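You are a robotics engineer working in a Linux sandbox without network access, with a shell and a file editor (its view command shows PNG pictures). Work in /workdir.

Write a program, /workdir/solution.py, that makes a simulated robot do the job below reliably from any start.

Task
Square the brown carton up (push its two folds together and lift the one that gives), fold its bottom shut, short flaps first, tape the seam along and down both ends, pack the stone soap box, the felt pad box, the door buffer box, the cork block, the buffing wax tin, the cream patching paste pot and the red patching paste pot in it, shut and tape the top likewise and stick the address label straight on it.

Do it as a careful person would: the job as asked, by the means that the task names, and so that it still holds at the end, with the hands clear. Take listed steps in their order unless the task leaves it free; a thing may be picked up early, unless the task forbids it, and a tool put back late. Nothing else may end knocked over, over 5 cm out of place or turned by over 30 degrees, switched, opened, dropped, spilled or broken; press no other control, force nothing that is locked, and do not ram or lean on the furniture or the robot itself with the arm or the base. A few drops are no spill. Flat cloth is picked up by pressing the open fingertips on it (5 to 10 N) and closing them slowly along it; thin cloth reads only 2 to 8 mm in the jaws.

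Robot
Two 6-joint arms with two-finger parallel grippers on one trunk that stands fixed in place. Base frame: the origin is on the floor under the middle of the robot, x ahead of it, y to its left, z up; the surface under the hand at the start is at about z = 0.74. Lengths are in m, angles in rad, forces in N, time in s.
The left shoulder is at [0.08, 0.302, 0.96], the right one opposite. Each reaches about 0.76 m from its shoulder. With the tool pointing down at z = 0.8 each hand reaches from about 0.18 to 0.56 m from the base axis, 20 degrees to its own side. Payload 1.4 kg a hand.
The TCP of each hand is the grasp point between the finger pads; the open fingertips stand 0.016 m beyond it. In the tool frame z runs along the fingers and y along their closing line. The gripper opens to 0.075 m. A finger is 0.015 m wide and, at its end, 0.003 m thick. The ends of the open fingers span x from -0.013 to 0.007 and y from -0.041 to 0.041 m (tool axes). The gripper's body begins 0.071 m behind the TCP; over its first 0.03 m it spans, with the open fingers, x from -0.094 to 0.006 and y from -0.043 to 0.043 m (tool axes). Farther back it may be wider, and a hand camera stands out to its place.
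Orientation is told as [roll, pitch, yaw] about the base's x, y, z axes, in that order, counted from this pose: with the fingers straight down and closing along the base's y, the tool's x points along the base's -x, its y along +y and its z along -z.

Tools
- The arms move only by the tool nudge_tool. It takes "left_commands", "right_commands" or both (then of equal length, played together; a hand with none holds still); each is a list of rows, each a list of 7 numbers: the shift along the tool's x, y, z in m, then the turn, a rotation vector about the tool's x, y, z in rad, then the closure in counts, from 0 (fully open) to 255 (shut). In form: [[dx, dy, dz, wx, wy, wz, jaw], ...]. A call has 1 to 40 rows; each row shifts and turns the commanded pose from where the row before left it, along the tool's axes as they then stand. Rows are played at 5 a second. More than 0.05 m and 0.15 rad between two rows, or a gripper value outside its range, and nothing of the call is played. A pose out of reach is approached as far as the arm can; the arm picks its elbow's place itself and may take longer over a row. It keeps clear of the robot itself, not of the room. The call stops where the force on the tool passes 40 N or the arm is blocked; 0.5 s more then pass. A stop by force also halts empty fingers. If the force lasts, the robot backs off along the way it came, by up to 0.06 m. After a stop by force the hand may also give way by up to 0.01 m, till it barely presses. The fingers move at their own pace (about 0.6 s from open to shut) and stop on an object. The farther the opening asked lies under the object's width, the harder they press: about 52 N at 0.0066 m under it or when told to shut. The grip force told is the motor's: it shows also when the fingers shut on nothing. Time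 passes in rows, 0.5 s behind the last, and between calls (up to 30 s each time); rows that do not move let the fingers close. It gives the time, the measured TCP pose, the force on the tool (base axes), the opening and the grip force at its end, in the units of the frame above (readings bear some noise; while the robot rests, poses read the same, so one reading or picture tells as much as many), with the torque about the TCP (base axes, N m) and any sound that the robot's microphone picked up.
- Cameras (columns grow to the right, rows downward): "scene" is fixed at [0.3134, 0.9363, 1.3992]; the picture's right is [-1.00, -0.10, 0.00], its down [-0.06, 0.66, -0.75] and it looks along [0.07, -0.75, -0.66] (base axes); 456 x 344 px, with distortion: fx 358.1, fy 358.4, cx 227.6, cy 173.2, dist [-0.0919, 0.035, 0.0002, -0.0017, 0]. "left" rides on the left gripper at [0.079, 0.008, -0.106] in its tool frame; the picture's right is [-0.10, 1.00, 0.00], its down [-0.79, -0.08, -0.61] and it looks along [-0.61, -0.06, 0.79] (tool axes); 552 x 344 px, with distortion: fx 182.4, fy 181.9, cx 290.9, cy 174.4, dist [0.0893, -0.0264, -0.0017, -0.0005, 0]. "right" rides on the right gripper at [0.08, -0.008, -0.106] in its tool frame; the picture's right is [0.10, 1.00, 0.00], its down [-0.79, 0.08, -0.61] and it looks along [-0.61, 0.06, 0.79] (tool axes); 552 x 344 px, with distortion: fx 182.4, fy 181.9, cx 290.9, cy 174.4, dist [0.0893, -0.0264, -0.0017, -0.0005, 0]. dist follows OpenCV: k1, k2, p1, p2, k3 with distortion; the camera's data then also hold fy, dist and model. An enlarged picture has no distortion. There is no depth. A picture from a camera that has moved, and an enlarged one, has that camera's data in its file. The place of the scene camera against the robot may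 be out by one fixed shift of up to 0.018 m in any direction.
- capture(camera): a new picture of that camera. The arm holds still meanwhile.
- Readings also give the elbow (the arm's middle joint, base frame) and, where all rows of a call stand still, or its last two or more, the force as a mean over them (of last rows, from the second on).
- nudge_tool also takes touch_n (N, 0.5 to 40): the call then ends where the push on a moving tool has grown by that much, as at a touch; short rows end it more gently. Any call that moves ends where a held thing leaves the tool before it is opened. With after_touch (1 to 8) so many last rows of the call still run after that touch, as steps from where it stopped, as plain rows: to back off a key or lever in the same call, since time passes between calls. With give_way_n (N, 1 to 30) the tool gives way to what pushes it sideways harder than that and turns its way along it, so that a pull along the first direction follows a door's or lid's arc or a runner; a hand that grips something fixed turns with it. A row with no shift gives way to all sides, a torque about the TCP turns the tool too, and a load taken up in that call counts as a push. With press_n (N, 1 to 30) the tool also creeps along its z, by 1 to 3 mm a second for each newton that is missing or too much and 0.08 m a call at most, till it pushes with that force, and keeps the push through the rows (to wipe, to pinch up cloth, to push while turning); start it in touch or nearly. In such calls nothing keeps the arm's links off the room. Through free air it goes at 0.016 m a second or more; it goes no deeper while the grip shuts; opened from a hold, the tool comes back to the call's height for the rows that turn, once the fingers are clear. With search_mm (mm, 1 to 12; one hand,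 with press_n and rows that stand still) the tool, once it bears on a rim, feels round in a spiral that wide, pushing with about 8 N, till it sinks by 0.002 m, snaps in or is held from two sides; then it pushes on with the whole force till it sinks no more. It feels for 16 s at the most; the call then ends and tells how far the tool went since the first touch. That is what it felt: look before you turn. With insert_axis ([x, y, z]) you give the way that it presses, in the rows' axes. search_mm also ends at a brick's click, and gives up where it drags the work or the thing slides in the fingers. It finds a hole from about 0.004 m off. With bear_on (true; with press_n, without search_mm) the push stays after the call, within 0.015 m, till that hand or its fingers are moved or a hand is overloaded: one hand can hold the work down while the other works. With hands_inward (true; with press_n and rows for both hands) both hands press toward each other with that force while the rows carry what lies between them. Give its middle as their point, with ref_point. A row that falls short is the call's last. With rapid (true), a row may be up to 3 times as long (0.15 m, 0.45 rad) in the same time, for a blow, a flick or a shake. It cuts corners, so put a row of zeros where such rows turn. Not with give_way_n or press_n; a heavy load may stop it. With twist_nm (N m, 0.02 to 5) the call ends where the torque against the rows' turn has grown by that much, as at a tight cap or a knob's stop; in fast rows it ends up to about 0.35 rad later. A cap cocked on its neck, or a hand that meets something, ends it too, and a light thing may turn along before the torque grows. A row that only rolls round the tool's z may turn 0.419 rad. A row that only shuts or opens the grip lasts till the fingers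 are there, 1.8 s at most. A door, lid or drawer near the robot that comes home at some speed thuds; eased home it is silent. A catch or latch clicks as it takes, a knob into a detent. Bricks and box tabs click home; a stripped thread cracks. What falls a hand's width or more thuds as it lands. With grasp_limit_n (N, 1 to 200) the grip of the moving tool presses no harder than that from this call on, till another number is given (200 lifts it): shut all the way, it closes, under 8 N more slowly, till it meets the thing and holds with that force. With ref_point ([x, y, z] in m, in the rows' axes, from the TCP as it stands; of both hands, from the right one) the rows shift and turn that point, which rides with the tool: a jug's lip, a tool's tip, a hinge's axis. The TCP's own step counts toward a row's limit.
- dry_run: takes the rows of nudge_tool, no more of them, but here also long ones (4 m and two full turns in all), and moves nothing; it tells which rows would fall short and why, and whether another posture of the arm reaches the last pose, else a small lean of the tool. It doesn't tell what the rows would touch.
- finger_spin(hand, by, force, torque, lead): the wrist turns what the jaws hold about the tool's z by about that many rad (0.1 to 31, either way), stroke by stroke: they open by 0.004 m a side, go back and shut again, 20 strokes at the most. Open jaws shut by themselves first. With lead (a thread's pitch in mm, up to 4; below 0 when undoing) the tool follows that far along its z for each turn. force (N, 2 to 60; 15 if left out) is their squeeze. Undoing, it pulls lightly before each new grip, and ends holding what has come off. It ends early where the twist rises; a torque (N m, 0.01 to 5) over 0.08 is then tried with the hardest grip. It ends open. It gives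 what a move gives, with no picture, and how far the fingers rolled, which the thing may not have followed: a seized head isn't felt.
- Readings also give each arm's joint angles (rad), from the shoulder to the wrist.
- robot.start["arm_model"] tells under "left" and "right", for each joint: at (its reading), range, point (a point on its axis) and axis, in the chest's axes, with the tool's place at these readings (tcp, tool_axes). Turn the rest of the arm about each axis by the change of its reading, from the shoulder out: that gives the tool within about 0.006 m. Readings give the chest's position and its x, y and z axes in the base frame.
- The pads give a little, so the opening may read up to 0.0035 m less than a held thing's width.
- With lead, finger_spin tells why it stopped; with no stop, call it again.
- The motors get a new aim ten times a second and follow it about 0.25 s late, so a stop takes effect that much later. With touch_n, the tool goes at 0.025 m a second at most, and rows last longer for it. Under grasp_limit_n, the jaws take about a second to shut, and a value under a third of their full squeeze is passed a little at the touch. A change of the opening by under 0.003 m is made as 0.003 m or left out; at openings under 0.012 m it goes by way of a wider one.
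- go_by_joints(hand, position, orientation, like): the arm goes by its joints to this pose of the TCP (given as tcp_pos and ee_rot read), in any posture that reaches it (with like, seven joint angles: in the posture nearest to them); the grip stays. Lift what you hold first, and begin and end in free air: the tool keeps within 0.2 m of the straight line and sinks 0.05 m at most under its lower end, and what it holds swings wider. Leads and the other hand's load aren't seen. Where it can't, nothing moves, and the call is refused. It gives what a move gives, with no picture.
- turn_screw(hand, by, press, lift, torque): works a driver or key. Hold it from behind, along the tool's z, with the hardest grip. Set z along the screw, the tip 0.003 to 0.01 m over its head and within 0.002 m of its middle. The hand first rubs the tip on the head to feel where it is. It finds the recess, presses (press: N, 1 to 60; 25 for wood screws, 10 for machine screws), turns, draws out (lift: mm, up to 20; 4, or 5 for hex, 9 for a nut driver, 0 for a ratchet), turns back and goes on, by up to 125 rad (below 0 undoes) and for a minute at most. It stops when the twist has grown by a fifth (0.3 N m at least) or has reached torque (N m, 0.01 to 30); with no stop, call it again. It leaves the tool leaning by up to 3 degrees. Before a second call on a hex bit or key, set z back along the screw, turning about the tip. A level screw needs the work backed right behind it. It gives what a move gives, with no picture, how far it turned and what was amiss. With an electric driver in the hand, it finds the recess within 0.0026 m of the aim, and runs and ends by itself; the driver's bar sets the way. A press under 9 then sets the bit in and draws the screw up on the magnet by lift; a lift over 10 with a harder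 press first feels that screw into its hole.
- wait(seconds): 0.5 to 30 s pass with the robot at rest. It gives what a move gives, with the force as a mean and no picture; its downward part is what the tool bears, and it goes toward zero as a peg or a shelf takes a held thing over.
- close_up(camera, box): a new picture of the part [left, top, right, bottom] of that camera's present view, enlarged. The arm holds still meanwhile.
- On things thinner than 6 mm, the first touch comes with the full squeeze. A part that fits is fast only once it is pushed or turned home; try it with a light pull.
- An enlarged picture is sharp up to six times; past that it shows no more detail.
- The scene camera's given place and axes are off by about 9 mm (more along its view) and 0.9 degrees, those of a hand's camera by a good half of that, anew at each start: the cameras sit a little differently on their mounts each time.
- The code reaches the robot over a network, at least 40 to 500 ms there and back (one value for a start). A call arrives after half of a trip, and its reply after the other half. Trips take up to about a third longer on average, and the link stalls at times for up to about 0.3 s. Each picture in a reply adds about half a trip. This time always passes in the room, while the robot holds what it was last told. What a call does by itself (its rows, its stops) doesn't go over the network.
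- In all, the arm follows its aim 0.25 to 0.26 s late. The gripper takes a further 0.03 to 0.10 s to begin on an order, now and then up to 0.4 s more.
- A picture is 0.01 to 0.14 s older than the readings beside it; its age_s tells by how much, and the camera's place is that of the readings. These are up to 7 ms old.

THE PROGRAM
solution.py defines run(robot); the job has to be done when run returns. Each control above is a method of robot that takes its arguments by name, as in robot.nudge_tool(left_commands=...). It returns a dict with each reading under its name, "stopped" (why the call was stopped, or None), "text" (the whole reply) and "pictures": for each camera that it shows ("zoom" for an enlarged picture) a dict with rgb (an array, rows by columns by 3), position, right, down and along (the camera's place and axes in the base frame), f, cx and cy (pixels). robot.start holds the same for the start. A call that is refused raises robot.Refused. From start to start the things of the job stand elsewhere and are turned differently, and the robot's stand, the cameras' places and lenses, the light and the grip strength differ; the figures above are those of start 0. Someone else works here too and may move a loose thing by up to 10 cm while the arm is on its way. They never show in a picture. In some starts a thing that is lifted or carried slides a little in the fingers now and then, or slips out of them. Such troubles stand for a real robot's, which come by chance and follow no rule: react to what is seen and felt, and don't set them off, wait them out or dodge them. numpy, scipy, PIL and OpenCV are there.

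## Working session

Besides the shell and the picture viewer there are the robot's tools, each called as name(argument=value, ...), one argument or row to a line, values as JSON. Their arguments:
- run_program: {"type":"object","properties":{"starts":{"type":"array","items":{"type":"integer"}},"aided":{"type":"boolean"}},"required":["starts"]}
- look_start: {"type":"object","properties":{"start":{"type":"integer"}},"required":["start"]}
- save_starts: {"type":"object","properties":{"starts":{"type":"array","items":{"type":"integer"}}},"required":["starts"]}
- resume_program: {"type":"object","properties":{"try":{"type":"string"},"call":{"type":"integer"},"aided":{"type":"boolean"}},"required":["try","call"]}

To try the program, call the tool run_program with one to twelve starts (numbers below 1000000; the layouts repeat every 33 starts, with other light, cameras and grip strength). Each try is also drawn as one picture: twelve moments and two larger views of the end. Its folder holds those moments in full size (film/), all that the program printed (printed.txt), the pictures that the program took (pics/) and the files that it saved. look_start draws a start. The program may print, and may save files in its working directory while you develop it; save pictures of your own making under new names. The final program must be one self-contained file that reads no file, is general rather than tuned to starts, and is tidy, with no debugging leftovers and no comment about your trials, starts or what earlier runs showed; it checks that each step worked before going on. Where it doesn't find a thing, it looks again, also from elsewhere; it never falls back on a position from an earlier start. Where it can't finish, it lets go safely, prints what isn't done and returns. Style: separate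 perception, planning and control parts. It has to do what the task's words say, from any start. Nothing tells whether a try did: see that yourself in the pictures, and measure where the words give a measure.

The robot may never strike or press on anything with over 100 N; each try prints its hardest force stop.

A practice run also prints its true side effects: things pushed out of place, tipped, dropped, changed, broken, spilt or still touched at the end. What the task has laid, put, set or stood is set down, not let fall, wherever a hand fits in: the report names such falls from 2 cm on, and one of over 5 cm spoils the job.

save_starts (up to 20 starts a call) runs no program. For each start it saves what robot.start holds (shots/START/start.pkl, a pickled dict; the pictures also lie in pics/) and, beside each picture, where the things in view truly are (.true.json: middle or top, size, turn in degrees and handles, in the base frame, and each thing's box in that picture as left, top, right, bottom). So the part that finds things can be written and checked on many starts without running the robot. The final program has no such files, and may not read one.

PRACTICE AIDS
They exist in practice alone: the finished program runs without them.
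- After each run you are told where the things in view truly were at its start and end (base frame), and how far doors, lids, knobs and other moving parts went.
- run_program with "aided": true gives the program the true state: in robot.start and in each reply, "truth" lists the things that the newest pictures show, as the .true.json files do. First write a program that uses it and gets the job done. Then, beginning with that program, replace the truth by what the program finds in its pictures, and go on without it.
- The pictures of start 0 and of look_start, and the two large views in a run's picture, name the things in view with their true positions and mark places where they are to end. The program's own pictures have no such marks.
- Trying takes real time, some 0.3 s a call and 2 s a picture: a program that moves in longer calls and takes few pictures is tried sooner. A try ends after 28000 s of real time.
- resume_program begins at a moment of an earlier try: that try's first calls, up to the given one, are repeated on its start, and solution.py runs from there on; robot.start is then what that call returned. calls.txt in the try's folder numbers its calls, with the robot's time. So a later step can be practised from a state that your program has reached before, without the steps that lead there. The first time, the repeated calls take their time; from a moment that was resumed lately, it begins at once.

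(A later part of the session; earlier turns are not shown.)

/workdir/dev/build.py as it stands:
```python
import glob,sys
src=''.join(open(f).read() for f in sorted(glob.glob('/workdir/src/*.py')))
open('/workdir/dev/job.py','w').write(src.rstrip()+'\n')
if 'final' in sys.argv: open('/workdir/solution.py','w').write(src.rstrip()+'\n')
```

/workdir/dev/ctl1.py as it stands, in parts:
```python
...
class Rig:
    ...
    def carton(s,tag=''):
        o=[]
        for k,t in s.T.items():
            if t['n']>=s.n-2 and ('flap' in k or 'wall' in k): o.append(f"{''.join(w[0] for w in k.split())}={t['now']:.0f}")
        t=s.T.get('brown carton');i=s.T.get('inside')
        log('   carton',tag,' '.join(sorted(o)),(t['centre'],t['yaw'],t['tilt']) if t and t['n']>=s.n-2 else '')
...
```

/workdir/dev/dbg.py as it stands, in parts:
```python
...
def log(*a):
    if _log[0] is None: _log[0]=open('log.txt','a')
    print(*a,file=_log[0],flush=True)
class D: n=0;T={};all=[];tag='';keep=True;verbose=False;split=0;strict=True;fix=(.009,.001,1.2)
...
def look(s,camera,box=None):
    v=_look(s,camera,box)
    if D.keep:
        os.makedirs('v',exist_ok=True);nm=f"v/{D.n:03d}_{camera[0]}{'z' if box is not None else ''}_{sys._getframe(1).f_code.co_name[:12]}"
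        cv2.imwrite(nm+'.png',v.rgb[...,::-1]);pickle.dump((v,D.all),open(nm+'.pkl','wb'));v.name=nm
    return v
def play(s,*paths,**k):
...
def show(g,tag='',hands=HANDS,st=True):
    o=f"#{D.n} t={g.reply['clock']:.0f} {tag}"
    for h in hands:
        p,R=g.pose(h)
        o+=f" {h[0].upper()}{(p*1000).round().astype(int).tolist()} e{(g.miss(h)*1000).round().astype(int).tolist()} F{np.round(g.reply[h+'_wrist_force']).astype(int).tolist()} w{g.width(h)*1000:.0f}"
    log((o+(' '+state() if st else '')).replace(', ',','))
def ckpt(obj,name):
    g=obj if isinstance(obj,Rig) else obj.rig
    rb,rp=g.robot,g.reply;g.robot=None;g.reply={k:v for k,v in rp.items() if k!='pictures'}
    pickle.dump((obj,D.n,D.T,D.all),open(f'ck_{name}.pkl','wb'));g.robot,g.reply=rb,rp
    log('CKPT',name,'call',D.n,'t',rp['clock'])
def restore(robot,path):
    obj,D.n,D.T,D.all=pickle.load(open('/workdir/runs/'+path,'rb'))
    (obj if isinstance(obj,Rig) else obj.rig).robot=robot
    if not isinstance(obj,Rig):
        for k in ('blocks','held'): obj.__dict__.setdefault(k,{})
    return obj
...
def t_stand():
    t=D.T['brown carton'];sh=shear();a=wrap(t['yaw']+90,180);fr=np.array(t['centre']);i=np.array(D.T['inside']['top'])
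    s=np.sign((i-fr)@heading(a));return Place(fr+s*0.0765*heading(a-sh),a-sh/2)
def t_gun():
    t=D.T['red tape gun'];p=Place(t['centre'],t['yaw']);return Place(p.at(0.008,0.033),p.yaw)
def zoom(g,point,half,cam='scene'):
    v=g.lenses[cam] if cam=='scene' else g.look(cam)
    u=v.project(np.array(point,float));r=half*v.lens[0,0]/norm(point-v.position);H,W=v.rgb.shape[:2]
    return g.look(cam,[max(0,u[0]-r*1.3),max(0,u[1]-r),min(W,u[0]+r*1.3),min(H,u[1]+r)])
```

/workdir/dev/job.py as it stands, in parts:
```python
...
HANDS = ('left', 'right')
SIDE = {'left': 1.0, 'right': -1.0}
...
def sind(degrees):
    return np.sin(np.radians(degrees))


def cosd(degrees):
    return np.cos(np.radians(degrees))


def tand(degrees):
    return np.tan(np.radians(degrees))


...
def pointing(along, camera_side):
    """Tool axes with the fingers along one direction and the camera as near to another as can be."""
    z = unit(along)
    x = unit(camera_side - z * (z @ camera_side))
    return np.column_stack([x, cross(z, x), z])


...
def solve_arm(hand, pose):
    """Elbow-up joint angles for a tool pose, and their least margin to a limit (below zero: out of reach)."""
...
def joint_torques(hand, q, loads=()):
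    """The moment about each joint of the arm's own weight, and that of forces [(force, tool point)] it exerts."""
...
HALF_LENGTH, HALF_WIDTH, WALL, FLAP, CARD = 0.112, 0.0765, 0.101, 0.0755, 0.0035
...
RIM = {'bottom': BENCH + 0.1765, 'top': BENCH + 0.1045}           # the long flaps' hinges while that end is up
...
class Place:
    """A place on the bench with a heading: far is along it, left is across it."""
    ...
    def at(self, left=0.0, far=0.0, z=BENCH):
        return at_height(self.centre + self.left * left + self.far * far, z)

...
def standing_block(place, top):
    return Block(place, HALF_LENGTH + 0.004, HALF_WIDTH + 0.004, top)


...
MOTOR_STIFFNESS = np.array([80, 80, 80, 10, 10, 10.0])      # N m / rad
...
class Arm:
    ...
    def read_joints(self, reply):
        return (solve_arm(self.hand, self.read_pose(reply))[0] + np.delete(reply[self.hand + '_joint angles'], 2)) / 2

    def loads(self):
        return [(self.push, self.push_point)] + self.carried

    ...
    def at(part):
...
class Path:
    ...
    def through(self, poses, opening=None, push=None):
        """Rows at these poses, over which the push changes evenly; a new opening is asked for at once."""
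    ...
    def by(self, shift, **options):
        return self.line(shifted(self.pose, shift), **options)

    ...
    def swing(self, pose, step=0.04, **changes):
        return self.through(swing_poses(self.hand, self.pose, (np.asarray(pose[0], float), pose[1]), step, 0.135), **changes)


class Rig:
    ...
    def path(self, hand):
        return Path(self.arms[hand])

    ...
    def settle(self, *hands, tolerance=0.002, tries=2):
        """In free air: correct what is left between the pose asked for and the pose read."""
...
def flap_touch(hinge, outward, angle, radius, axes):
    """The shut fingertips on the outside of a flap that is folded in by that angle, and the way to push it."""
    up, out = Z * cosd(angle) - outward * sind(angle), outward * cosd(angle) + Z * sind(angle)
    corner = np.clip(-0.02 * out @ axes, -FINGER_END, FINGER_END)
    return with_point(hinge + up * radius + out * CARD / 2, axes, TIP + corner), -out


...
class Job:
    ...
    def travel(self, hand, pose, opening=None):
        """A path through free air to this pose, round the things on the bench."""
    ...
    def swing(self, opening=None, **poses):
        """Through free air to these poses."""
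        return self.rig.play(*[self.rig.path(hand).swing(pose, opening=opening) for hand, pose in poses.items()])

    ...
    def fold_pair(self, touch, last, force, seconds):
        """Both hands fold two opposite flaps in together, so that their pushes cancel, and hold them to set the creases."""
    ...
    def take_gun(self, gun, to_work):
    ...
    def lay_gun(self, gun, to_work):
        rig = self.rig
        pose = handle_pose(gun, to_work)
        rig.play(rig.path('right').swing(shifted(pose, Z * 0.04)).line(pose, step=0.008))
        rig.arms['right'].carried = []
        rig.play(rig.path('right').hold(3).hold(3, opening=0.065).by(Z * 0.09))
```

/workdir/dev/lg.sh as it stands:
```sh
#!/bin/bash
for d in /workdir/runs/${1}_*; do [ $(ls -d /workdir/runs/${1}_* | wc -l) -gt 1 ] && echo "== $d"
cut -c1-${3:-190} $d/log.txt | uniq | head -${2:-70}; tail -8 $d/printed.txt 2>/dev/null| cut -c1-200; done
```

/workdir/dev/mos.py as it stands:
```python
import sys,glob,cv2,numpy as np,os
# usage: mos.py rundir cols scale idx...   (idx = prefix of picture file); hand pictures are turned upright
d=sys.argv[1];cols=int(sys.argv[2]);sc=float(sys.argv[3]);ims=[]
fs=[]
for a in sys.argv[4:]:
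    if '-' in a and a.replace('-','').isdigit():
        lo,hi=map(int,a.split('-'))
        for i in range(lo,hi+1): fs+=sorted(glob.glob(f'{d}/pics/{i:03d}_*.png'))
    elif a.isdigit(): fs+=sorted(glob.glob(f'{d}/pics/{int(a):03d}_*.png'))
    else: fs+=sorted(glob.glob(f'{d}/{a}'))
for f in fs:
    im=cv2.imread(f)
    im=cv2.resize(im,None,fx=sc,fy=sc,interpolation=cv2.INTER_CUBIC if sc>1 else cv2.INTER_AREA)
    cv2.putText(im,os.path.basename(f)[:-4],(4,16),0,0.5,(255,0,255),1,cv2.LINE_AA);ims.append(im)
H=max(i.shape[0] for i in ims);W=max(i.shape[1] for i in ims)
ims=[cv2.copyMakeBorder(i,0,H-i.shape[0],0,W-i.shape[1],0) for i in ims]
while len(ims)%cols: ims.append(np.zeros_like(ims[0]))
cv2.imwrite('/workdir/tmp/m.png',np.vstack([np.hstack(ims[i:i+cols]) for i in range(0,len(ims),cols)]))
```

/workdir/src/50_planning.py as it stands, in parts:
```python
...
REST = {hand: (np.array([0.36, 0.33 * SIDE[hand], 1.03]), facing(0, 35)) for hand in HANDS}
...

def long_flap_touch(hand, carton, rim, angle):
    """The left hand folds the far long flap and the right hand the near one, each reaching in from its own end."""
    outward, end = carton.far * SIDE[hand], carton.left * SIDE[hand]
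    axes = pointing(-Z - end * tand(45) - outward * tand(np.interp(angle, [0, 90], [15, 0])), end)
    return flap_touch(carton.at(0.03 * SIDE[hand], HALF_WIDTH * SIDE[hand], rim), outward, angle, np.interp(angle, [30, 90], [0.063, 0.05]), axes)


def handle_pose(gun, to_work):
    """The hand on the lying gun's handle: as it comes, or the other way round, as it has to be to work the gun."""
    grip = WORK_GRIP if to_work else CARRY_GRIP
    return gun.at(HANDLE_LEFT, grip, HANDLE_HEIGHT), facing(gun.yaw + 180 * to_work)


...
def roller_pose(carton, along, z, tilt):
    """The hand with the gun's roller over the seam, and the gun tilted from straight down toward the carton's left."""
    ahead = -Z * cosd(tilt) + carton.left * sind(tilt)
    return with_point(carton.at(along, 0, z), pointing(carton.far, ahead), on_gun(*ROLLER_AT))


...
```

```bash
cd /workdir; dev/lg.sh 052; python3 dev/mos.py runs/052_start9 2 0.9 'v/*.png'
```

```text
[0.4176 0.0046 0.74  ] 14.650000000000006
#67 t=126  .6 L[372,225,998] e[-2,1,-3] F[-5,1,-4] w0 R[399,-254,1011] e[-1,-2,2] F[-6,1,-4] w0 W=88.9 |[343,-14,866] y-75 t90
#68 t=128  .12 L[382,154,977] e[-1,3,-4] F[-5,2,-2] w0 R[443,-172,993] e[-1,-3,4] F[-6,-1,-2] w0 W=88.9 |[343,-14,866] y-75 t90
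#69 t=129 fold_pair L[382,154,977] e[-1,3,-3] F[-5,1,-3] w0 R[458,-143,986] e[-1,-3,5] F[-8,-2,-5] w0 W=88.9 |[343,-14,866] y-75 t90
#70 t=130 settle L[381,151,978] e[-2,0,-3] F[-5,1,-3] w0 R[457,-141,984] e[-2,-1,3] F[-8,-1,-3] w0 W=88.9 |[343,-14,866] y-75 t90
#71 t=131 settle L[383,151,981] e[0,-1,0] F[0,0,-4] w0 R[461,-140,979] e[2,0,-1] F[-8,-2,-3] w0 W=88.9 |[343,-14,866] y-75 t90
#72 t=133  .6 L[391,120,986] e[-1,0,1] F[-6,5,-2] w0 R[454,-109,977] e[2,-1,-7] F[9,-2,2] w0 W=88.9 lbf=7 rbf=7 |[343,-13,866] y-75 t90
#73 t=135  .12 L[397,93,969] e[-4,3,-3] F[-7,7,-1] w0 R[447,-85,965] e[2,-8,-6] F[8,-4,4] w0 W=88.9 lbf=37 rbf=34 |[343,-13,866] y-75 t90
#74 t=137  .18 L[402,75,948] e[-5,11,-4] F[0,4,5] w0 R[443,-67,947] e[5,-16,-5] F[4,-5,6] w0 W=88.9 lbf=69 rbf=64 |[344,-13,866] y-75 t90
#75 t=139  .24 L[406,65,921] e[-2,4,0] F[-4,2,2] w0 R[440,-52,918] e[2,-2,-3] F[0,0,6] w0 W=88.9 lbf=102 rbf=102 |[344,-13,866] y-75 t90
#76 t=141  .30 L[405,73,896] e[0,0,2] F[-5,1,2] w0 R[441,-63,892] e[1,-1,-3] F[0,2,5] w0 W=88.9 lbf=132 rbf=132 |[344,-13,866] y-75 t90
#77 t=143 fold_pair L[402,84,885] e[0,1,1] F[-4,1,2] w0 R[445,-72,884] e[3,0,-1] F[-1,3,3] w0 W=88.9 lbf=149 rbf=146 |[344,-13,866] y-75 t90
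#77 t=143 hold L[402,84,885] e[0,1,1] F[-4,1,2] w0 R[445,-72,884] e[3,0,-1] F[-1,3,3] w0 W=88.9 lbf=149 rbf=146 |[344,-13,866] y-75 t90
#79 t=163 held L[400,86,885] e[-1,2,0] F[-3,0,1] w0 R[445,-75,881] e[3,-3,-4] F[-1,1,3] w0 W=88.9 lbf=151 rbf=151 |[344,-13,866] y-75 t90
#80 t=165  .6 L[410,59,918] e[2,-4,3] F[4,-3,0] w0 R[438,-49,911] e[1,2,-4] F[-1,0,-3] w0 W=88.9 lbf=104 rbf=109 |[344,-13,866] y-75 t90
#81 t=167  .12 L[407,72,961] e[2,-1,1] F[-2,-1,-4] w0 R[441,-60,953] e[1,1,-8] F[-2,1,-4] w0 W=88.9 lbf=92 rbf=92 |[344,-13,866] y-75 t90
#82 t=169 fold_pair L[409,71,1015] e[4,-2,5] F[0,0,-2] w0 R[444,-58,1012] e[4,3,1] F[-8,-1,-4] w0 W=88.9 lbf=92 rbf=92 |[344,-13,866] y-75 t90
CKPT short call 83 t 168.6
[0.4186 0.0056 0.74  ] 14.650000000000006
#84 t=171 fold_pair L[512,75,992] e[3,2,8] F[6,-2,2] w0 R[327,-60,981] e[-1,2,-3] F[-1,-1,1] w0 W=88.8 lbf=92 rbf=92 |[341,-13,866] y-76 t90
#85 t=172 settle L[510,73,988] e[0,0,4] F[-2,0,2] w0 R[328,-61,981] e[1,0,-3] F[2,2,1] w0 W=88.8 lbf=92 rbf=92 |[341,-13,866] y-76 t90
#86 t=173 settle L[510,72,983] e[0,-1,-2] F[-6,1,0] w0 R[327,-61,985] e[0,1,0] F[3,0,-1] w0 W=88.8 lbf=92 rbf=92 |[341,-13,866] y-76 t90
#87 t=175  .6 L[483,65,985] e[2,5,-8] F[12,0,3] w0 R[356,-50,992] e[-1,-1,-1] F[-9,-2,-2] w0 W=87.4 bbf=5 fbf=7 lbf=92 rbf=92 |[342,-15,866] y-73 t90
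#88 t=177  .12 L[469,60,981] e[18,8,2] F[9,2,4] w0 R[383,-43,982] e[-2,-2,2] F[-10,-3,1] w0 W=87.4 bbf=14 fbf=36 lbf=92 rbf=92 |[339,-16,866] y-73 t90
#89 t=179  .18 L[447,58,950] e[9,9,-2] F[8,2,7] w0 R[393,-40,951] e[-6,-2,-2] F[-8,-2,2] w0 W=87.4 bbf=10 fbf=74 lbf=92 rbf=92 |[322,-40,866] y-61 t90
#90 t=180 fold_pair L[446,55,952] e[11,7,18] F[5,2,13] w0 R[396,-38,934] e[-6,-1,-1] F[-8,-1,2] w0 W=87.4 bbf=15 fbf=90 lbf=92 rbf=92 |[322,-40,866] y-61 t90
#90 t=180 hold L[446,55,952] e[11,7,18] F[5,2,13] w0 R[396,-38,934] e[-6,-1,-1] F[-8,-1,2] w0 W=87.4 bbf=15 fbf=90 lbf=92 rbf=92 |[322,-40,866] y-61 t90
#92 t=191 held L[446,54,952] e[11,6,18] F[6,4,13] w0 R[396,-38,933] e[-6,-1,-1] F[-7,-2,3] w0 W=87.4 bbf=16 fbf=90 lbf=92 rbf=92 |[322,-40,866] y-61 t90
#93 t=193  .6 L[445,49,989] e[3,0,0] F[-1,0,-2] w0 R[397,-35,991] e[2,4,3] F[-1,-2,-2] w0 W=87.4 bbf=5 fbf=53 lbf=92 rbf=92 |[319,-50,866] y-57 t90
#94 t=194 fold_pair L[443,50,1014] e[1,1,0] F[-6,1,-4] w0 R[396,-36,1016] e[1,3,2] F[-5,-2,-4] w0 W=87.4 bbf=5 fbf=53 lbf=92 rbf=92 |[318,-50,866] y-57 t90
CKPT long call 95 t 194.4
```

View /workdir/tmp/m.png

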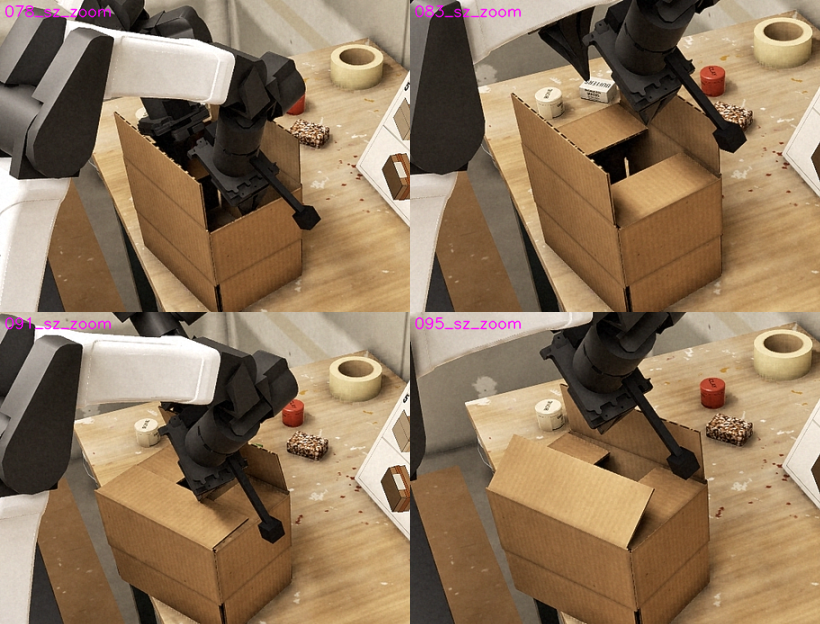

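```bash
cd /workdir; cat > solution.py <<'E'
import sys; sys.path.insert(0,'/workdir/dev')
from dbg import *
def run(robot):
    j=restore(robot,'052_start9/ck_short.pkl');g=rig=j.rig
    c=t_stand();log(c.centre,c.yaw)
    rim=RIM['bottom']
    def touch(hand,angle):
        outward, end = c.far * SIDE[hand], c.left * SIDE[hand]
        axes = pointing(-Z - end * tand(40) - outward * tand(np.interp(angle, [0, 90], [10, 0] if hand=='right' else [-10,-10])), end)
        return flap_touch(c.at(0.015 * SIDE[hand], HALF_WIDTH * SIDE[hand], rim), outward, angle, np.interp(angle, [30, 90], [0.066, 0.05]), axes)
    rig.play(*[j.travel(hand, touch(hand, -20)[0], 0) for hand in HANDS]);rig.settle(*HANDS)
    for a in range(-10,91,10):
        ps=[]
        for h in HANDS:
            p=rig.path(h)
            for b in (a-5,a):
                pose,way=touch(h,b);p.through([pose],push=way*5*np.interp(b,[0,15],[0,1]))
            ps.append(p)
        rig.play(*ps);show(g,f'a{a}')
        if a in (20,50): zoom(g,c.at(0,0,.95),.2);g.look('left')
    ckpt(j,'long0')
E
```

```text
(no output)
```

resume_program(
  try="runs/052_start9",
  call=83,
  aided=true,
)

```text
start 9: the program ran to its end; ended at 187 s after 18 calls; force stops 0; side effects: carton back bottom is still touched; carton front bottom is still touched; picture: runs/053_start9/film.png
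truly, at the start (base frame, m): brown carton middle [0.498, -0.03, 0.742], turned -98.0 degrees; stone soap box middle [0.429, 0.272, 0.754], turned -140.0 degrees; brown carton inside top [0.454, -0.024, 0.818], turned -98.0 degrees; felt pad box middle [0.559, 0.254, 0.756], turned 136.0 degrees; door buffer box middle [0.51, 0.42, 0.752], turned 135.0 degrees; cork block middle [0.682, 0.232, 0.753], turned 36.0 degrees; buffing wax tin middle [0.374, 0.162, 0.755], turned 38.0 degrees; patching paste pot middle [0.417, 0.404, 0.76], turned 57.0 degrees; patching paste pot middle [0.702, 0.341, 0.76], turned -101.0 degrees; address label middle [0.611, -0.557, 0.815], turned -79.0 degrees; brown carton front bottom flap middle [0.41, -0.018, 0.742], turned to 0.0 degrees (shut 90.0, open 0.0); brown carton back bottom flap middle [0.389, -0.166, 0.751], turned to 0.0 degrees (shut 90.0, open 0.0); brown carton left bottom flap middle [0.419, 0.016, 0.748], turned to 0.0 degrees (shut 90.0, open 0.0); brown carton back wall middle [0.477, -0.179, 0.751], turned to 178.0 degrees (shut 90.0, open 0.0); brown carton left wall middle [0.503, 0.005, 0.748], turned to 2.0 degrees (shut 90.0, open 0.0); brown carton right wall middle [0.472, -0.214, 0.744], turned to 2.0 degrees (shut 90.0, open 0.0)
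truly, at the end (base frame, m): brown carton middle [0.332, -0.026, 0.866], turned -72.0 degrees; brown carton inside top [0.405, -0.002, 0.911], turned -72.0 degrees; felt pad box middle [0.559, 0.254, 0.756], turned 136.0 degrees; cork block middle [0.682, 0.232, 0.753], turned 36.0 degrees; patching paste pot middle [0.417, 0.404, 0.76], turned 57.0 degrees; patching paste pot middle [0.702, 0.341, 0.76], turned -101.0 degrees; address label middle [0.611, -0.557, 0.815], turned -79.0 degrees; brown carton front bottom flap middle [0.367, -0.014, 0.925], turned to 77.7 degrees (shut 90.0, open 0.0); brown carton back bottom flap middle [0.457, 0.009, 0.947], turned to 39.2 degrees (shut 90.0, open 0.0); brown carton right bottom flap middle [0.431, -0.074, 0.912], turned to 91.5 degrees (shut 90.0, open 0.0); brown carton back wall middle [0.48, 0.017, 0.866], turned to 92.6 degrees (shut 90.0, open 0.0); brown carton left bottom flap middle [0.381, 0.065, 0.912], turned to 91.7 degrees (shut 90.0, open 0.0); brown carton right wall middle [0.441, -0.111, 0.866], turned to 87.4 degrees (shut 90.0, open 0.0); brown carton left wall middle [0.371, 0.102, 0.866], turned to 87.4 degrees (shut 90.0, open 0.0); brown carton back top flap middle [0.481, 0.017, 0.778], turned to -1.7 degrees (shut 90.0, open 0.0); brown carton front top flap middle [0.334, -0.025, 0.778], turned to 2.8 degrees (shut 90.0, open 0.0)
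truly, parts that move: brown carton front bottom flap turns from 90 (shut) to 0 (open) degrees: 0 at the start, 0 to 77.7 on the way, 77.7 at the end; brown carton back bottom flap turns from 90 (shut) to 0 (open) degrees: 0 at the start, 0 to 39.2 on the way, 39.2 at the end; brown carton left bottom flap turns from 90 (shut) to 0 (open) degrees: 0 at the start, 0 to 150.9 on the way, 91.7 at the end; brown carton back wall turns from 90 (shut) to 0 (open) degrees: 178 at the start, 91.1 to 178 on the way, 92.6 at the end; brown carton left wall turns from 90 (shut) to 0 (open) degrees: 2 at the start, 2 to 88.9 on the way, 87.4 at the end; brown carton right wall turns from 90 (shut) to 0 (open) degrees: 2 at the start, 2 to 88.9 on the way, 87.4 at the end; brown carton right bottom flap turns from 90 (shut) to 0 (open) degrees: -0 at the start, -0 to 150.8 on the way, 91.5 at the end; brown carton left top flap turns from 90 (shut) to 0 (open) degrees: -0 at the start, -0 to -0 on the way, -0 at the end
```

```bash
cd /workdir; dev/lg.sh 053; python3 dev/mos.py runs/053_start9 2 0.9 'v/*.png'
```

```text
[0.4186 0.0056 0.74  ] 14.650000000000006
#87 t=174 a-10 L[501,56,984] e[1,0,-7] F[8,-2,2] w0 R[333,-41,989] e[0,2,-4] F[-6,-2,-2] w0 W=88.8 lbf=92 rbf=92 |[344,-13,866] y-75 t90
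#88 t=175 a0 L[491,53,988] e[3,1,-6] F[9,-3,2] w0 R[343,-37,991] e[-1,1,-4] F[-7,-2,-4] w0 W=87.4 lbf=92 rbf=92 |[340,-14,866] y-73 t90
#89 t=176 a10 L[479,50,988] e[1,3,-6] F[10,0,3] w0 R[356,-37,991] e[1,-3,-6] F[-9,-4,-3] w0 W=87.4 bbf=10 fbf=8 lbf=92 rbf=92 |[344,-17,866] y-71 t90
#90 t=178 a20 L[468,46,987] e[1,4,-6] F[11,0,4] w0 R[364,-35,989] e[-2,-5,-5] F[-12,-5,-1] w0 W=87.4 bbf=19 fbf=14 lbf=92 rbf=92 |[344,-17,866] y-71 t90
#93 t=179 a30 L[466,45,986] e[9,7,-4] F[11,0,4] w0 R[373,-31,987] e[-3,-5,-4] F[-11,-4,1] w0 W=87.4 bbf=22 fbf=24 lbf=92 rbf=92 |[344,-17,866] y-71 t90
#94 t=180 a40 L[462,44,985] e[13,9,2] F[11,1,4] w0 R[382,-29,981] e[-2,-4,-2] F[-9,-4,2] w0 W=87.4 bbf=25 fbf=35 lbf=92 rbf=92 |[342,-17,866] y-71 t90
#95 t=182 a50 L[459,42,981] e[16,10,8] F[9,2,6] w0 R[388,-26,974] e[-1,-3,1] F[-10,-5,3] w0 W=87.4 bbf=28 fbf=45 lbf=92 rbf=92 |[342,-17,866] y-71 t90
#98 t=183 a60 L[461,44,970] e[22,12,6] F[11,2,7] w0 R[388,-26,965] e[-6,-4,2] F[-10,-6,4] w0 W=87.4 bbf=32 fbf=52 lbf=92 rbf=92 |[342,-18,866] y-71 t90
#99 t=184 a70 L[463,45,962] e[26,14,8] F[11,3,7] w0 R[386,-25,957] e[-10,-4,4] F[-12,-7,6] w0 W=87.4 bbf=35 fbf=58 lbf=92 rbf=92 |[342,-17,866] y-71 t90
#100 t=186 a80 L[466,47,954] e[30,16,10] F[7,5,8] w0 R[385,-24,950] e[-12,-3,6] F[-6,-5,9] w0 W=87.4 bbf=38 fbf=66 lbf=92 rbf=92 |[342,-18,866] y-71 t90
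#101 t=187 a90 L[471,48,946] e[33,17,11] F[6,4,8] w0 R[386,-23,942] e[-12,-2,8] F[-8,-5,8] w0 W=87.4 bbf=39 fbf=78 ftf=3 lbf=92 rbf=92 |[342,-18,866] y-71 t90
CKPT long0 call 101 t 186.8
```

View /workdir/tmp/m.png

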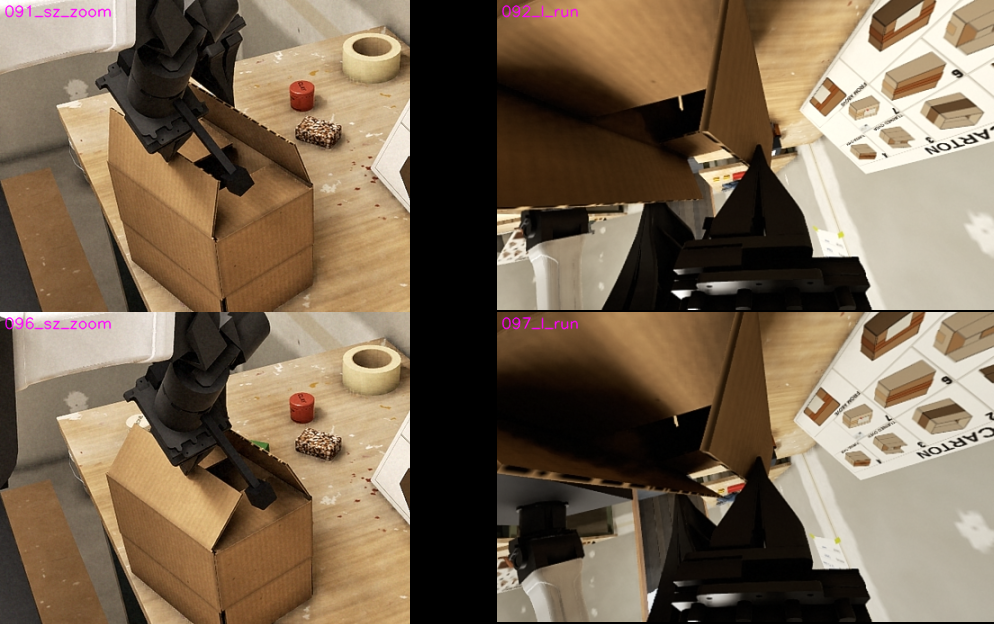

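```bash
cd /workdir; python3 - <<'E'
p='src/50_planning.py';s=open(p).read()
a=s.index('def long_flap_touch(');b=s.index('def handle_pose(')
new='''def long_flap_touch(hand, carton, rim, angle):
    """The left hand folds the far long flap and the right hand the near one, each reaching in from its own end."""
    outward, end = carton.far * SIDE[hand], carton.left * SIDE[hand]
    axes = pointing(-Z - end * tand(48) + carton.far * tand(8), end)
    hinge = carton.at(0.024 * SIDE[hand], HALF_WIDTH * SIDE[hand], rim)
    pose, way = flap_touch(hinge, outward, angle, np.interp(angle, [35, 90], [0.066, 0.048]), axes)
    return pose, way - end * np.interp(angle, [50, 80], [0.3, 0])


'''
s=s[:a]+new+s[b:]
open(p,'w').write(s)
E
python3 dev/build.py
cat > solution.py <<'E'
import sys; sys.path.insert(0,'/workdir/dev')
from dbg import *
def run(robot):
    j=restore(robot,'052_start9/ck_short.pkl');g=rig=j.rig
    D.verbose=True
    c=t_stand();log(c.centre,c.yaw)
    D.split=8
    j.fold_pair(lambda h,t:long_flap_touch(h,c,RIM['bottom'],t),90,5.5,6);zoom(g,c.at(0,0,.93),.2)
    D.split=0
    c=t_stand();j.blocks['carton']=standing_block(c,0.965)
    g.play(*[j.travel(h,REST[h]) for h in HANDS]);g.look('right');ckpt(j,'long')
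    gun=t_gun();log('gun',gun.centre,gun.yaw,D.T['red tape gun'])
    j.take_gun(gun,False);g.look('scene');log(D.T['red tape gun'])
    spot=Place(gun.at(0,0),70)
    j.lay_gun(spot,False);g.look('scene');g.look('right');log(D.T['red tape gun'])
    gun=t_gun();ckpt(j,'turned')
    j.take_gun(gun,True);g.look('scene');g.look('right');log(D.T['red tape gun'])
    g.play(g.path('right').by(Z*0.15).swing(roller_pose(c,-0.2,0.95,5)))
    g.look('scene');g.look('right');log(D.T['red tape gun']);zoom(g,c.at(-0.2,0,1.0),.15);ckpt(j,'gun')
E
```

```text
(no output)
```

resume_program(
  try="runs/052_start9",
  call=83,
  aided=true,
)

```text
start 9: the program crashed; ended at 220 s after 26 calls; force stops 0; side effects: cp gun is still touched; picture: runs/054_start9/film.png
truly, at the start (base frame, m): brown carton middle [0.498, -0.03, 0.742], turned -98.0 degrees; stone soap box middle [0.429, 0.272, 0.754], turned -140.0 degrees; brown carton inside top [0.454, -0.024, 0.818], turned -98.0 degrees; felt pad box middle [0.559, 0.254, 0.756], turned 136.0 degrees; door buffer box middle [0.51, 0.42, 0.752], turned 135.0 degrees; cork block middle [0.682, 0.232, 0.753], turned 36.0 degrees; buffing wax tin middle [0.374, 0.162, 0.755], turned 38.0 degrees; patching paste pot middle [0.417, 0.404, 0.76], turned 57.0 degrees; patching paste pot middle [0.702, 0.341, 0.76], turned -101.0 degrees; address label middle [0.611, -0.557, 0.815], turned -79.0 degrees; brown carton front bottom flap middle [0.41, -0.018, 0.742], turned to 0.0 degrees (shut 90.0, open 0.0); brown carton back bottom flap middle [0.389, -0.166, 0.751], turned to 0.0 degrees (shut 90.0, open 0.0); brown carton left bottom flap middle [0.419, 0.016, 0.748], turned to 0.0 degrees (shut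 90.0, open 0.0); brown carton back wall middle [0.477, -0.179, 0.751], turned to 178.0 degrees (shut 90.0, open 0.0); brown carton left wall middle [0.503, 0.005, 0.748], turned to 2.0 degrees (shut 90.0, open 0.0); brown carton right wall middle [0.472, -0.214, 0.744], turned to 2.0 degrees (shut 90.0, open 0.0)
truly, at the end (base frame, m): brown carton middle [0.3, -0.042, 0.866], turned -67.0 degrees; brown carton inside top [0.371, -0.012, 0.911], turned -67.0 degrees; felt pad box middle [0.559, 0.254, 0.756], turned 136.0 degrees; door buffer box middle [0.51, 0.42, 0.752], turned 135.0 degrees; cork block middle [0.682, 0.232, 0.753], turned 36.0 degrees; patching paste pot middle [0.417, 0.404, 0.76], turned 57.0 degrees; patching paste pot middle [0.702, 0.341, 0.76], turned -101.0 degrees; address label middle [0.611, -0.557, 0.815], turned -79.0 degrees; red tape gun middle [0.542, -0.395, 0.804], turned 71.0 degrees; label feeder middle [0.637, -0.552, 0.777], turned -79.0 degrees; brown carton left wall middle [0.329, 0.088, 0.866], turned to 87.4 degrees (shut 90.0, open 0.0); brown carton left bottom flap middle [0.342, 0.052, 0.912], turned to 91.6 degrees (shut 90.0, open 0.0); brown carton back bottom flap middle [0.432, 0.006, 0.953], turned to 20.6 degrees (shut 90.0, open 0.0); brown carton right top flap middle [0.416, -0.118, 0.782], turned to -0.0 degrees (shut 90.0, open 0.0); brown carton right wall middle [0.416, -0.118, 0.866], turned to 87.4 degrees (shut 90.0, open 0.0); brown carton back wall middle [0.444, 0.012, 0.866], turned to 92.6 degrees (shut 90.0, open 0.0)
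truly, parts that move: brown carton front bottom flap turns from 90 (shut) to 0 (open) degrees: 0 at the start, 0 to 90.3 on the way, 52.3 at the end; brown carton back bottom flap turns from 90 (shut) to 0 (open) degrees: 0 at the start, 0 to 39.7 on the way, 20.6 at the end; brown carton left bottom flap turns from 90 (shut) to 0 (open) degrees: 0 at the start, 0 to 91.8 on the way, 91.6 at the end; brown carton back wall turns from 90 (shut) to 0 (open) degrees: 178 at the start, 91.1 to 178 on the way, 92.6 at the end; brown carton left wall turns from 90 (shut) to 0 (open) degrees: 2 at the start, 2 to 88.9 on the way, 87.4 at the end; brown carton right wall turns from 90 (shut) to 0 (open) degrees: 2 at the start, 2 to 88.9 on the way, 87.4 at the end; brown carton right bottom flap turns from 90 (shut) to 0 (open) degrees: 91.6 at the start, 91.5 to 91.6 on the way, 91.5 at the end; brown carton right top flap turns from 90 (shut) to 0 (open) degrees: -0 at the start, -0 to -0 on the way, -0 at the end
Traceback (most recent call last):
  File "solution.py", line 18, in run
    g.play(g.path('right').by(Z*0.15).swing(roller_pose(c,-0.2,0.95,5)))
    ~~~~~~^^^^^^^^^^^^^^^^^^^^^^^^^^^^^^^^^^^^^^^^^^^^^^^^^^^^^^^^^^^^^^
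  File "/workdir/dev/dbg.py", line 31, in play
    if m<-0.1 and D.strict: raise Exception('margin')
                            ^^^^^^^^^^^^^^^^^^^^^^^^^
Exception: margin
```

```bash
cd /workdir; dev/lg.sh 054; python3 dev/mos.py runs/054_start9 3 0.8 'v/*.png'
```

```text
[0.4186 0.0056 0.74  ] 14.650000000000006
#84 t=171 fold_pair L[508,72,998] e[1,2,14] F[1,0,2] w0 R[327,-56,983] e[1,2,-3] F[1,1,3] w0 W=88.9 lbf=92 rbf=92 |[344,-13,866] y-75 t90
#85 t=172 settle L[509,70,988] e[1,-1,4] F[0,1,3] w0 R[327,-57,984] e[1,0,-2] F[-1,0,-3] w0 W=88.9 lbf=92 rbf=92 |[344,-13,866] y-75 t90
#86 t=173 settle L[508,69,986] e[0,-1,2] F[0,0,2] w0 R[327,-57,986] e[0,1,1] F[-2,0,-4] w0 W=88.9 lbf=92 rbf=92 |[344,-13,866] y-75 t90
#87 t=175  .8 L[464,53,987] e[-2,1,-5] F[11,3,4] w0 R[366,-41,992] e[-3,-1,-2] F[-13,-4,0] w0 W=87.4 bbf=20 fbf=16 lbf=92 rbf=92 |[341,-14,866] y-73 t90
#88 t=178  .16 L[452,44,973] e[15,1,11] F[8,1,8] w0 R[394,-29,963] e[-2,4,2] F[-2,0,7] w0 W=87.4 bbf=37 fbf=58 lbf=92 rbf=92 |[339,-14,866] y-73 t90
#89 t=180 fold_pair L[460,45,949] e[23,2,16] F[3,1,9] w0 R[395,-29,934] e[-5,3,0] F[0,0,7] w0 W=87.5 bbf=40 btf=-3 fbf=89 ftf=9 lbf=92 rbf=92 |[330,-17,866] y-73 t90
#91 t=188 fold_pair L[442,44,1017] e[4,0,3] F[-1,0,-3] w0 R[394,-29,1016] e[-1,5,2] F[-3,-1,-4] w0 W=87.4 bbf=21 fbf=52 lbf=92 rbf=92 |[310,-35,866] y-66 t90
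#93 t=192 run L[361,328,1034] e[1,-2,5] F[2,0,1] w0 R[360,-330,1032] e[0,1,2] F[3,-1,3] w0 W=87.4 bbf=21 fbf=52 lbf=92 rbf=92 |[310,-35,866] y-66 t90
CKPT long call 94 t 192.3
gun [ 0.5523 -0.3463  0.74  ] 7.2 {'name': 'red tape gun', 'centre': [0.5206, -0.3584, 0.769], 'size': [0.307, 0.125, 0.058], 'yaw': 7.2, 'tilt': 0, 'foot_top_z': [0.74, 0.798], 'handles': [
#95 t=195 take_gun R[458,-385,811] e[2,1,1] F[0,0,3] w65 W=87.4 bbf=21 lbf=92 rbf=92 |[310,-35,866] y-66 t90
#96 t=198 take_gun R[459,-386,767] e[3,0,2] F[0,1,3] w22 W=87.4 bbf=21 lbf=92 rbf=92 |[310,-35,866] y-66 t90
#97 t=200 take_gun R[464,-386,805] e[8,0,0] F[0,1,-7] w22 W=87.4 bbf=21 lbf=92 rbf=92 |[310,-35,866] y-66 t90
{'name': 'red tape gun', 'centre': [0.5257, -0.3593, 0.809], 'size': [0.307, 0.125, 0.058], 'yaw': 8.2, 'tilt': 1, 'foot_top_z': [0.778, 0.84], 'handles': [[0.418, -0.399, 0.808]], 'n': 98}
#99 t=204 lay_gun R[553,-448,782] e[10,2,17] F[0,1,-1] w22 W=87.4 bbf=21 fbf=52 lbf=92 |[310,-35,866] y-66 t90
#100 t=206 lay_gun R[546,-448,842] e[2,1,-13] F[0,0,-2] w65 W=87.4 bbf=21 fbf=52 lbf=92 |[310,-35,866] y-66 t90
{'name': 'red tape gun', 'centre': [0.5552, -0.3826, 0.769], 'size': [0.307, 0.125, 0.058], 'yaw': 71.2, 'tilt': 0, 'foot_top_z': [0.74, 0.798], 'handles': [[0.521, -0.489, 0.769]], 'n': 102
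CKPT turned call 102 t 206.3
#103 t=213 take_gun R[556,-436,816] e[-1,2,6] F[-13,4,0] w65 W=87.4 bbf=21 lbf=92 |[310,-35,866] y-66 t90
#104 t=214 settle R[559,-438,814] e[3,0,4] F[-11,5,0] w65 W=87.4 bbf=21 lbf=92 |[310,-35,866] y-66 t90
#105 t=215 settle R[558,-437,810] e[2,0,0] F[-5,3,2] w65 W=87.4 bbf=21 lbf=92 |[310,-35,866] y-66 t90
#106 t=218 take_gun R[558,-439,772] e[2,-1,7] F[3,0,5] w22 W=87.4 bbf=21 lbf=92 |[310,-35,866] y-66 t90
#107 t=220 take_gun R[558,-435,805] e[1,3,0] F[-2,1,-8] w22 W=87.4 bbf=21 lbf=92 |[310,-35,866] y-66 t90
{'name': 'red tape gun', 'centre': [0.5592, -0.3826, 0.804], 'size': [0.307, 0.125, 0.058], 'yaw': 72.2, 'tilt': 1, 'foot_top_z': [0.773, 0.834], 'handles': [[0.528, -0.489, 0.803]], 'n': 10
  !! margin right -0.31 [-20.  64.  14. 102.  90.  88.]
  File "solution.py", line 18, in run
    g.play(g.path('right').by(Z*0.15).swing(roller_pose(c,-0.2,0.95,5)))
    ~~~~~~^^^^^^^^^^^^^^^^^^^^^^^^^^^^^^^^^^^^^^^^^^^^^^^^^^^^^^^^^^^^^^
  File "/workdir/dev/dbg.py", line 31, in play
    if m<-0.1 and D.strict: raise Exception('margin')
                            ^^^^^^^^^^^^^^^^^^^^^^^^^
Exception: margin
```

View /workdir/tmp/m.png

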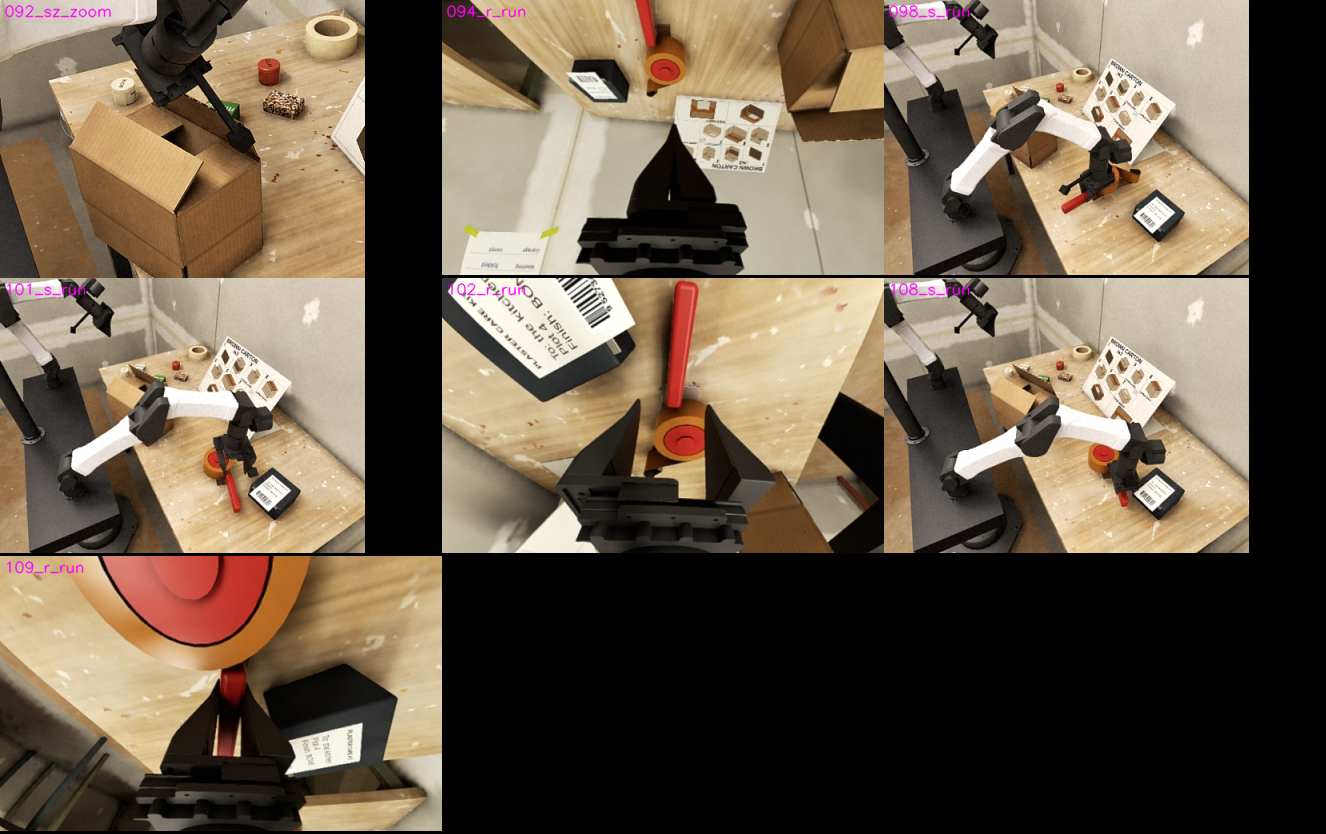

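```bash
cd /workdir; cat > solution.py <<'E'
import sys; sys.path.insert(0,'/workdir/dev')
from dbg import *
def run(robot):
    j=restore(robot,'052_start9/ck_short.pkl');g=rig=j.rig
    c=t_stand();log(c.centre,c.yaw)
    rim=RIM['bottom']
    def touch(hand,a):
        outward, end = c.far * SIDE[hand], c.left * SIDE[hand]
        axes = pointing(-Z - end * tand(48) + c.far * tand(8), end)
        r=0.055/cosd(a) if a<36 else 0.040/sind(a)
        pose,way=flap_touch(c.at(0.024 * SIDE[hand], HALF_WIDTH * SIDE[hand], rim), outward, a, r, axes)
        return pose,(way-end*np.interp(a,[50,80],[.3,0]))*0.36/r*np.interp(a,[0,15],[0,1])
    rig.play(*[j.travel(hand, touch(hand, -20)[0], 0) for hand in HANDS]);rig.settle(*HANDS)
    for a in (-10,0,9,18,27,36,45,55,70,90):
        ps=[]
        for h in HANDS:
            p=rig.path(h)
            for b in (a-4.5,a):
                pose,way=touch(h,b);p.through([pose],push=way)
            ps.append(p)
        rig.play(*ps);show(g,f'a{a}')
        A=g.arms['left'];q=A.read_joints(g.reply)
        log('     q',np.degrees(q).round(1),'tau',((solve_arm('left',A.aim)[0]-q)*MOTOR_STIFFNESS).round(2),'lag',A.lag.round(1),'ff',joint_torques('left',q,A.loads())[1].round(2))
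    ckpt(j,'long0')
E
```

```text
(no output)
```

resume_program(
  try="runs/052_start9",
  call=83,
  aided=true,
)

```text
start 9: the program ran to its end; ended at 185 s after 13 calls; force stops 0; side effects: carton back bottom is still touched; carton front bottom is still touched; picture: runs/055_start9/film.png
truly, at the start (base frame, m): brown carton middle [0.498, -0.03, 0.742], turned -98.0 degrees; stone soap box middle [0.429, 0.272, 0.754], turned -140.0 degrees; brown carton inside top [0.454, -0.024, 0.818], turned -98.0 degrees; felt pad box middle [0.559, 0.254, 0.756], turned 136.0 degrees; door buffer box middle [0.51, 0.42, 0.752], turned 135.0 degrees; cork block middle [0.682, 0.232, 0.753], turned 36.0 degrees; buffing wax tin middle [0.374, 0.162, 0.755], turned 38.0 degrees; patching paste pot middle [0.417, 0.404, 0.76], turned 57.0 degrees; patching paste pot middle [0.702, 0.341, 0.76], turned -101.0 degrees; address label middle [0.611, -0.557, 0.815], turned -79.0 degrees; brown carton front bottom flap middle [0.41, -0.018, 0.742], turned to 0.0 degrees (shut 90.0, open 0.0); brown carton back bottom flap middle [0.389, -0.166, 0.751], turned to 0.0 degrees (shut 90.0, open 0.0); brown carton left bottom flap middle [0.419, 0.016, 0.748], turned to 0.0 degrees (shut 90.0, open 0.0); brown carton back wall middle [0.477, -0.179, 0.751], turned to 178.0 degrees (shut 90.0, open 0.0); brown carton left wall middle [0.503, 0.005, 0.748], turned to 2.0 degrees (shut 90.0, open 0.0); brown carton right wall middle [0.472, -0.214, 0.744], turned to 2.0 degrees (shut 90.0, open 0.0)
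truly, at the end (base frame, m): brown carton middle [0.326, -0.035, 0.866], turned -68.0 degrees; brown carton inside top [0.398, -0.007, 0.911], turned -68.0 degrees; felt pad box middle [0.559, 0.254, 0.756], turned 136.0 degrees; door buffer box middle [0.51, 0.42, 0.752], turned 135.0 degrees; cork block middle [0.682, 0.232, 0.753], turned 36.0 degrees; patching paste pot middle [0.417, 0.404, 0.76], turned 57.0 degrees; patching paste pot middle [0.702, 0.341, 0.76], turned -101.0 degrees; address label middle [0.611, -0.557, 0.815], turned -79.0 degrees; brown carton front bottom flap middle [0.362, -0.021, 0.916], turned to 90.4 degrees (shut 90.0, open 0.0); brown carton back bottom flap middle [0.452, 0.008, 0.949], turned to 32.8 degrees (shut 90.0, open 0.0); brown carton right bottom flap middle [0.427, -0.078, 0.912], turned to 91.5 degrees (shut 90.0, open 0.0); brown carton left bottom flap middle [0.37, 0.058, 0.912], turned to 91.6 degrees (shut 90.0, open 0.0); brown carton back wall middle [0.471, 0.015, 0.866], turned to 92.5 degrees (shut 90.0, open 0.0); brown carton right wall middle [0.44, -0.114, 0.866], turned to 87.5 degrees (shut 90.0, open 0.0); brown carton left wall middle [0.358, 0.094, 0.866], turned to 87.5 degrees (shut 90.0, open 0.0); brown carton front top flap middle [0.331, -0.033, 0.777], turned to 7.8 degrees (shut 90.0, open 0.0)
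truly, parts that move: brown carton front bottom flap turns from 90 (shut) to 0 (open) degrees: 0 at the start, -0.4 to 90.4 on the way, 90.4 at the end; brown carton back bottom flap turns from 90 (shut) to 0 (open) degrees: 0 at the start, 0 to 32.8 on the way, 32.8 at the end; brown carton left bottom flap turns from 90 (shut) to 0 (open) degrees: 0 at the start, 0 to 91.8 on the way, 91.6 at the end; brown carton back wall turns from 90 (shut) to 0 (open) degrees: 178 at the start, 91.1 to 178 on the way, 92.5 at the end; brown carton left wall turns from 90 (shut) to 0 (open) degrees: 2 at the start, 2 to 88.9 on the way, 87.5 at the end; brown carton right wall turns from 90 (shut) to 0 (open) degrees: 2 at the start, 2 to 88.9 on the way, 87.5 at the end; brown carton right bottom flap turns from 90 (shut) to 0 (open) degrees: 91.6 at the start, 91.5 to 91.6 on the way, 91.5 at the end; brown carton right top flap turns from 90 (shut) to 0 (open) degrees: -0 at the start, -0 to -0 on the way, -0 at the end
```

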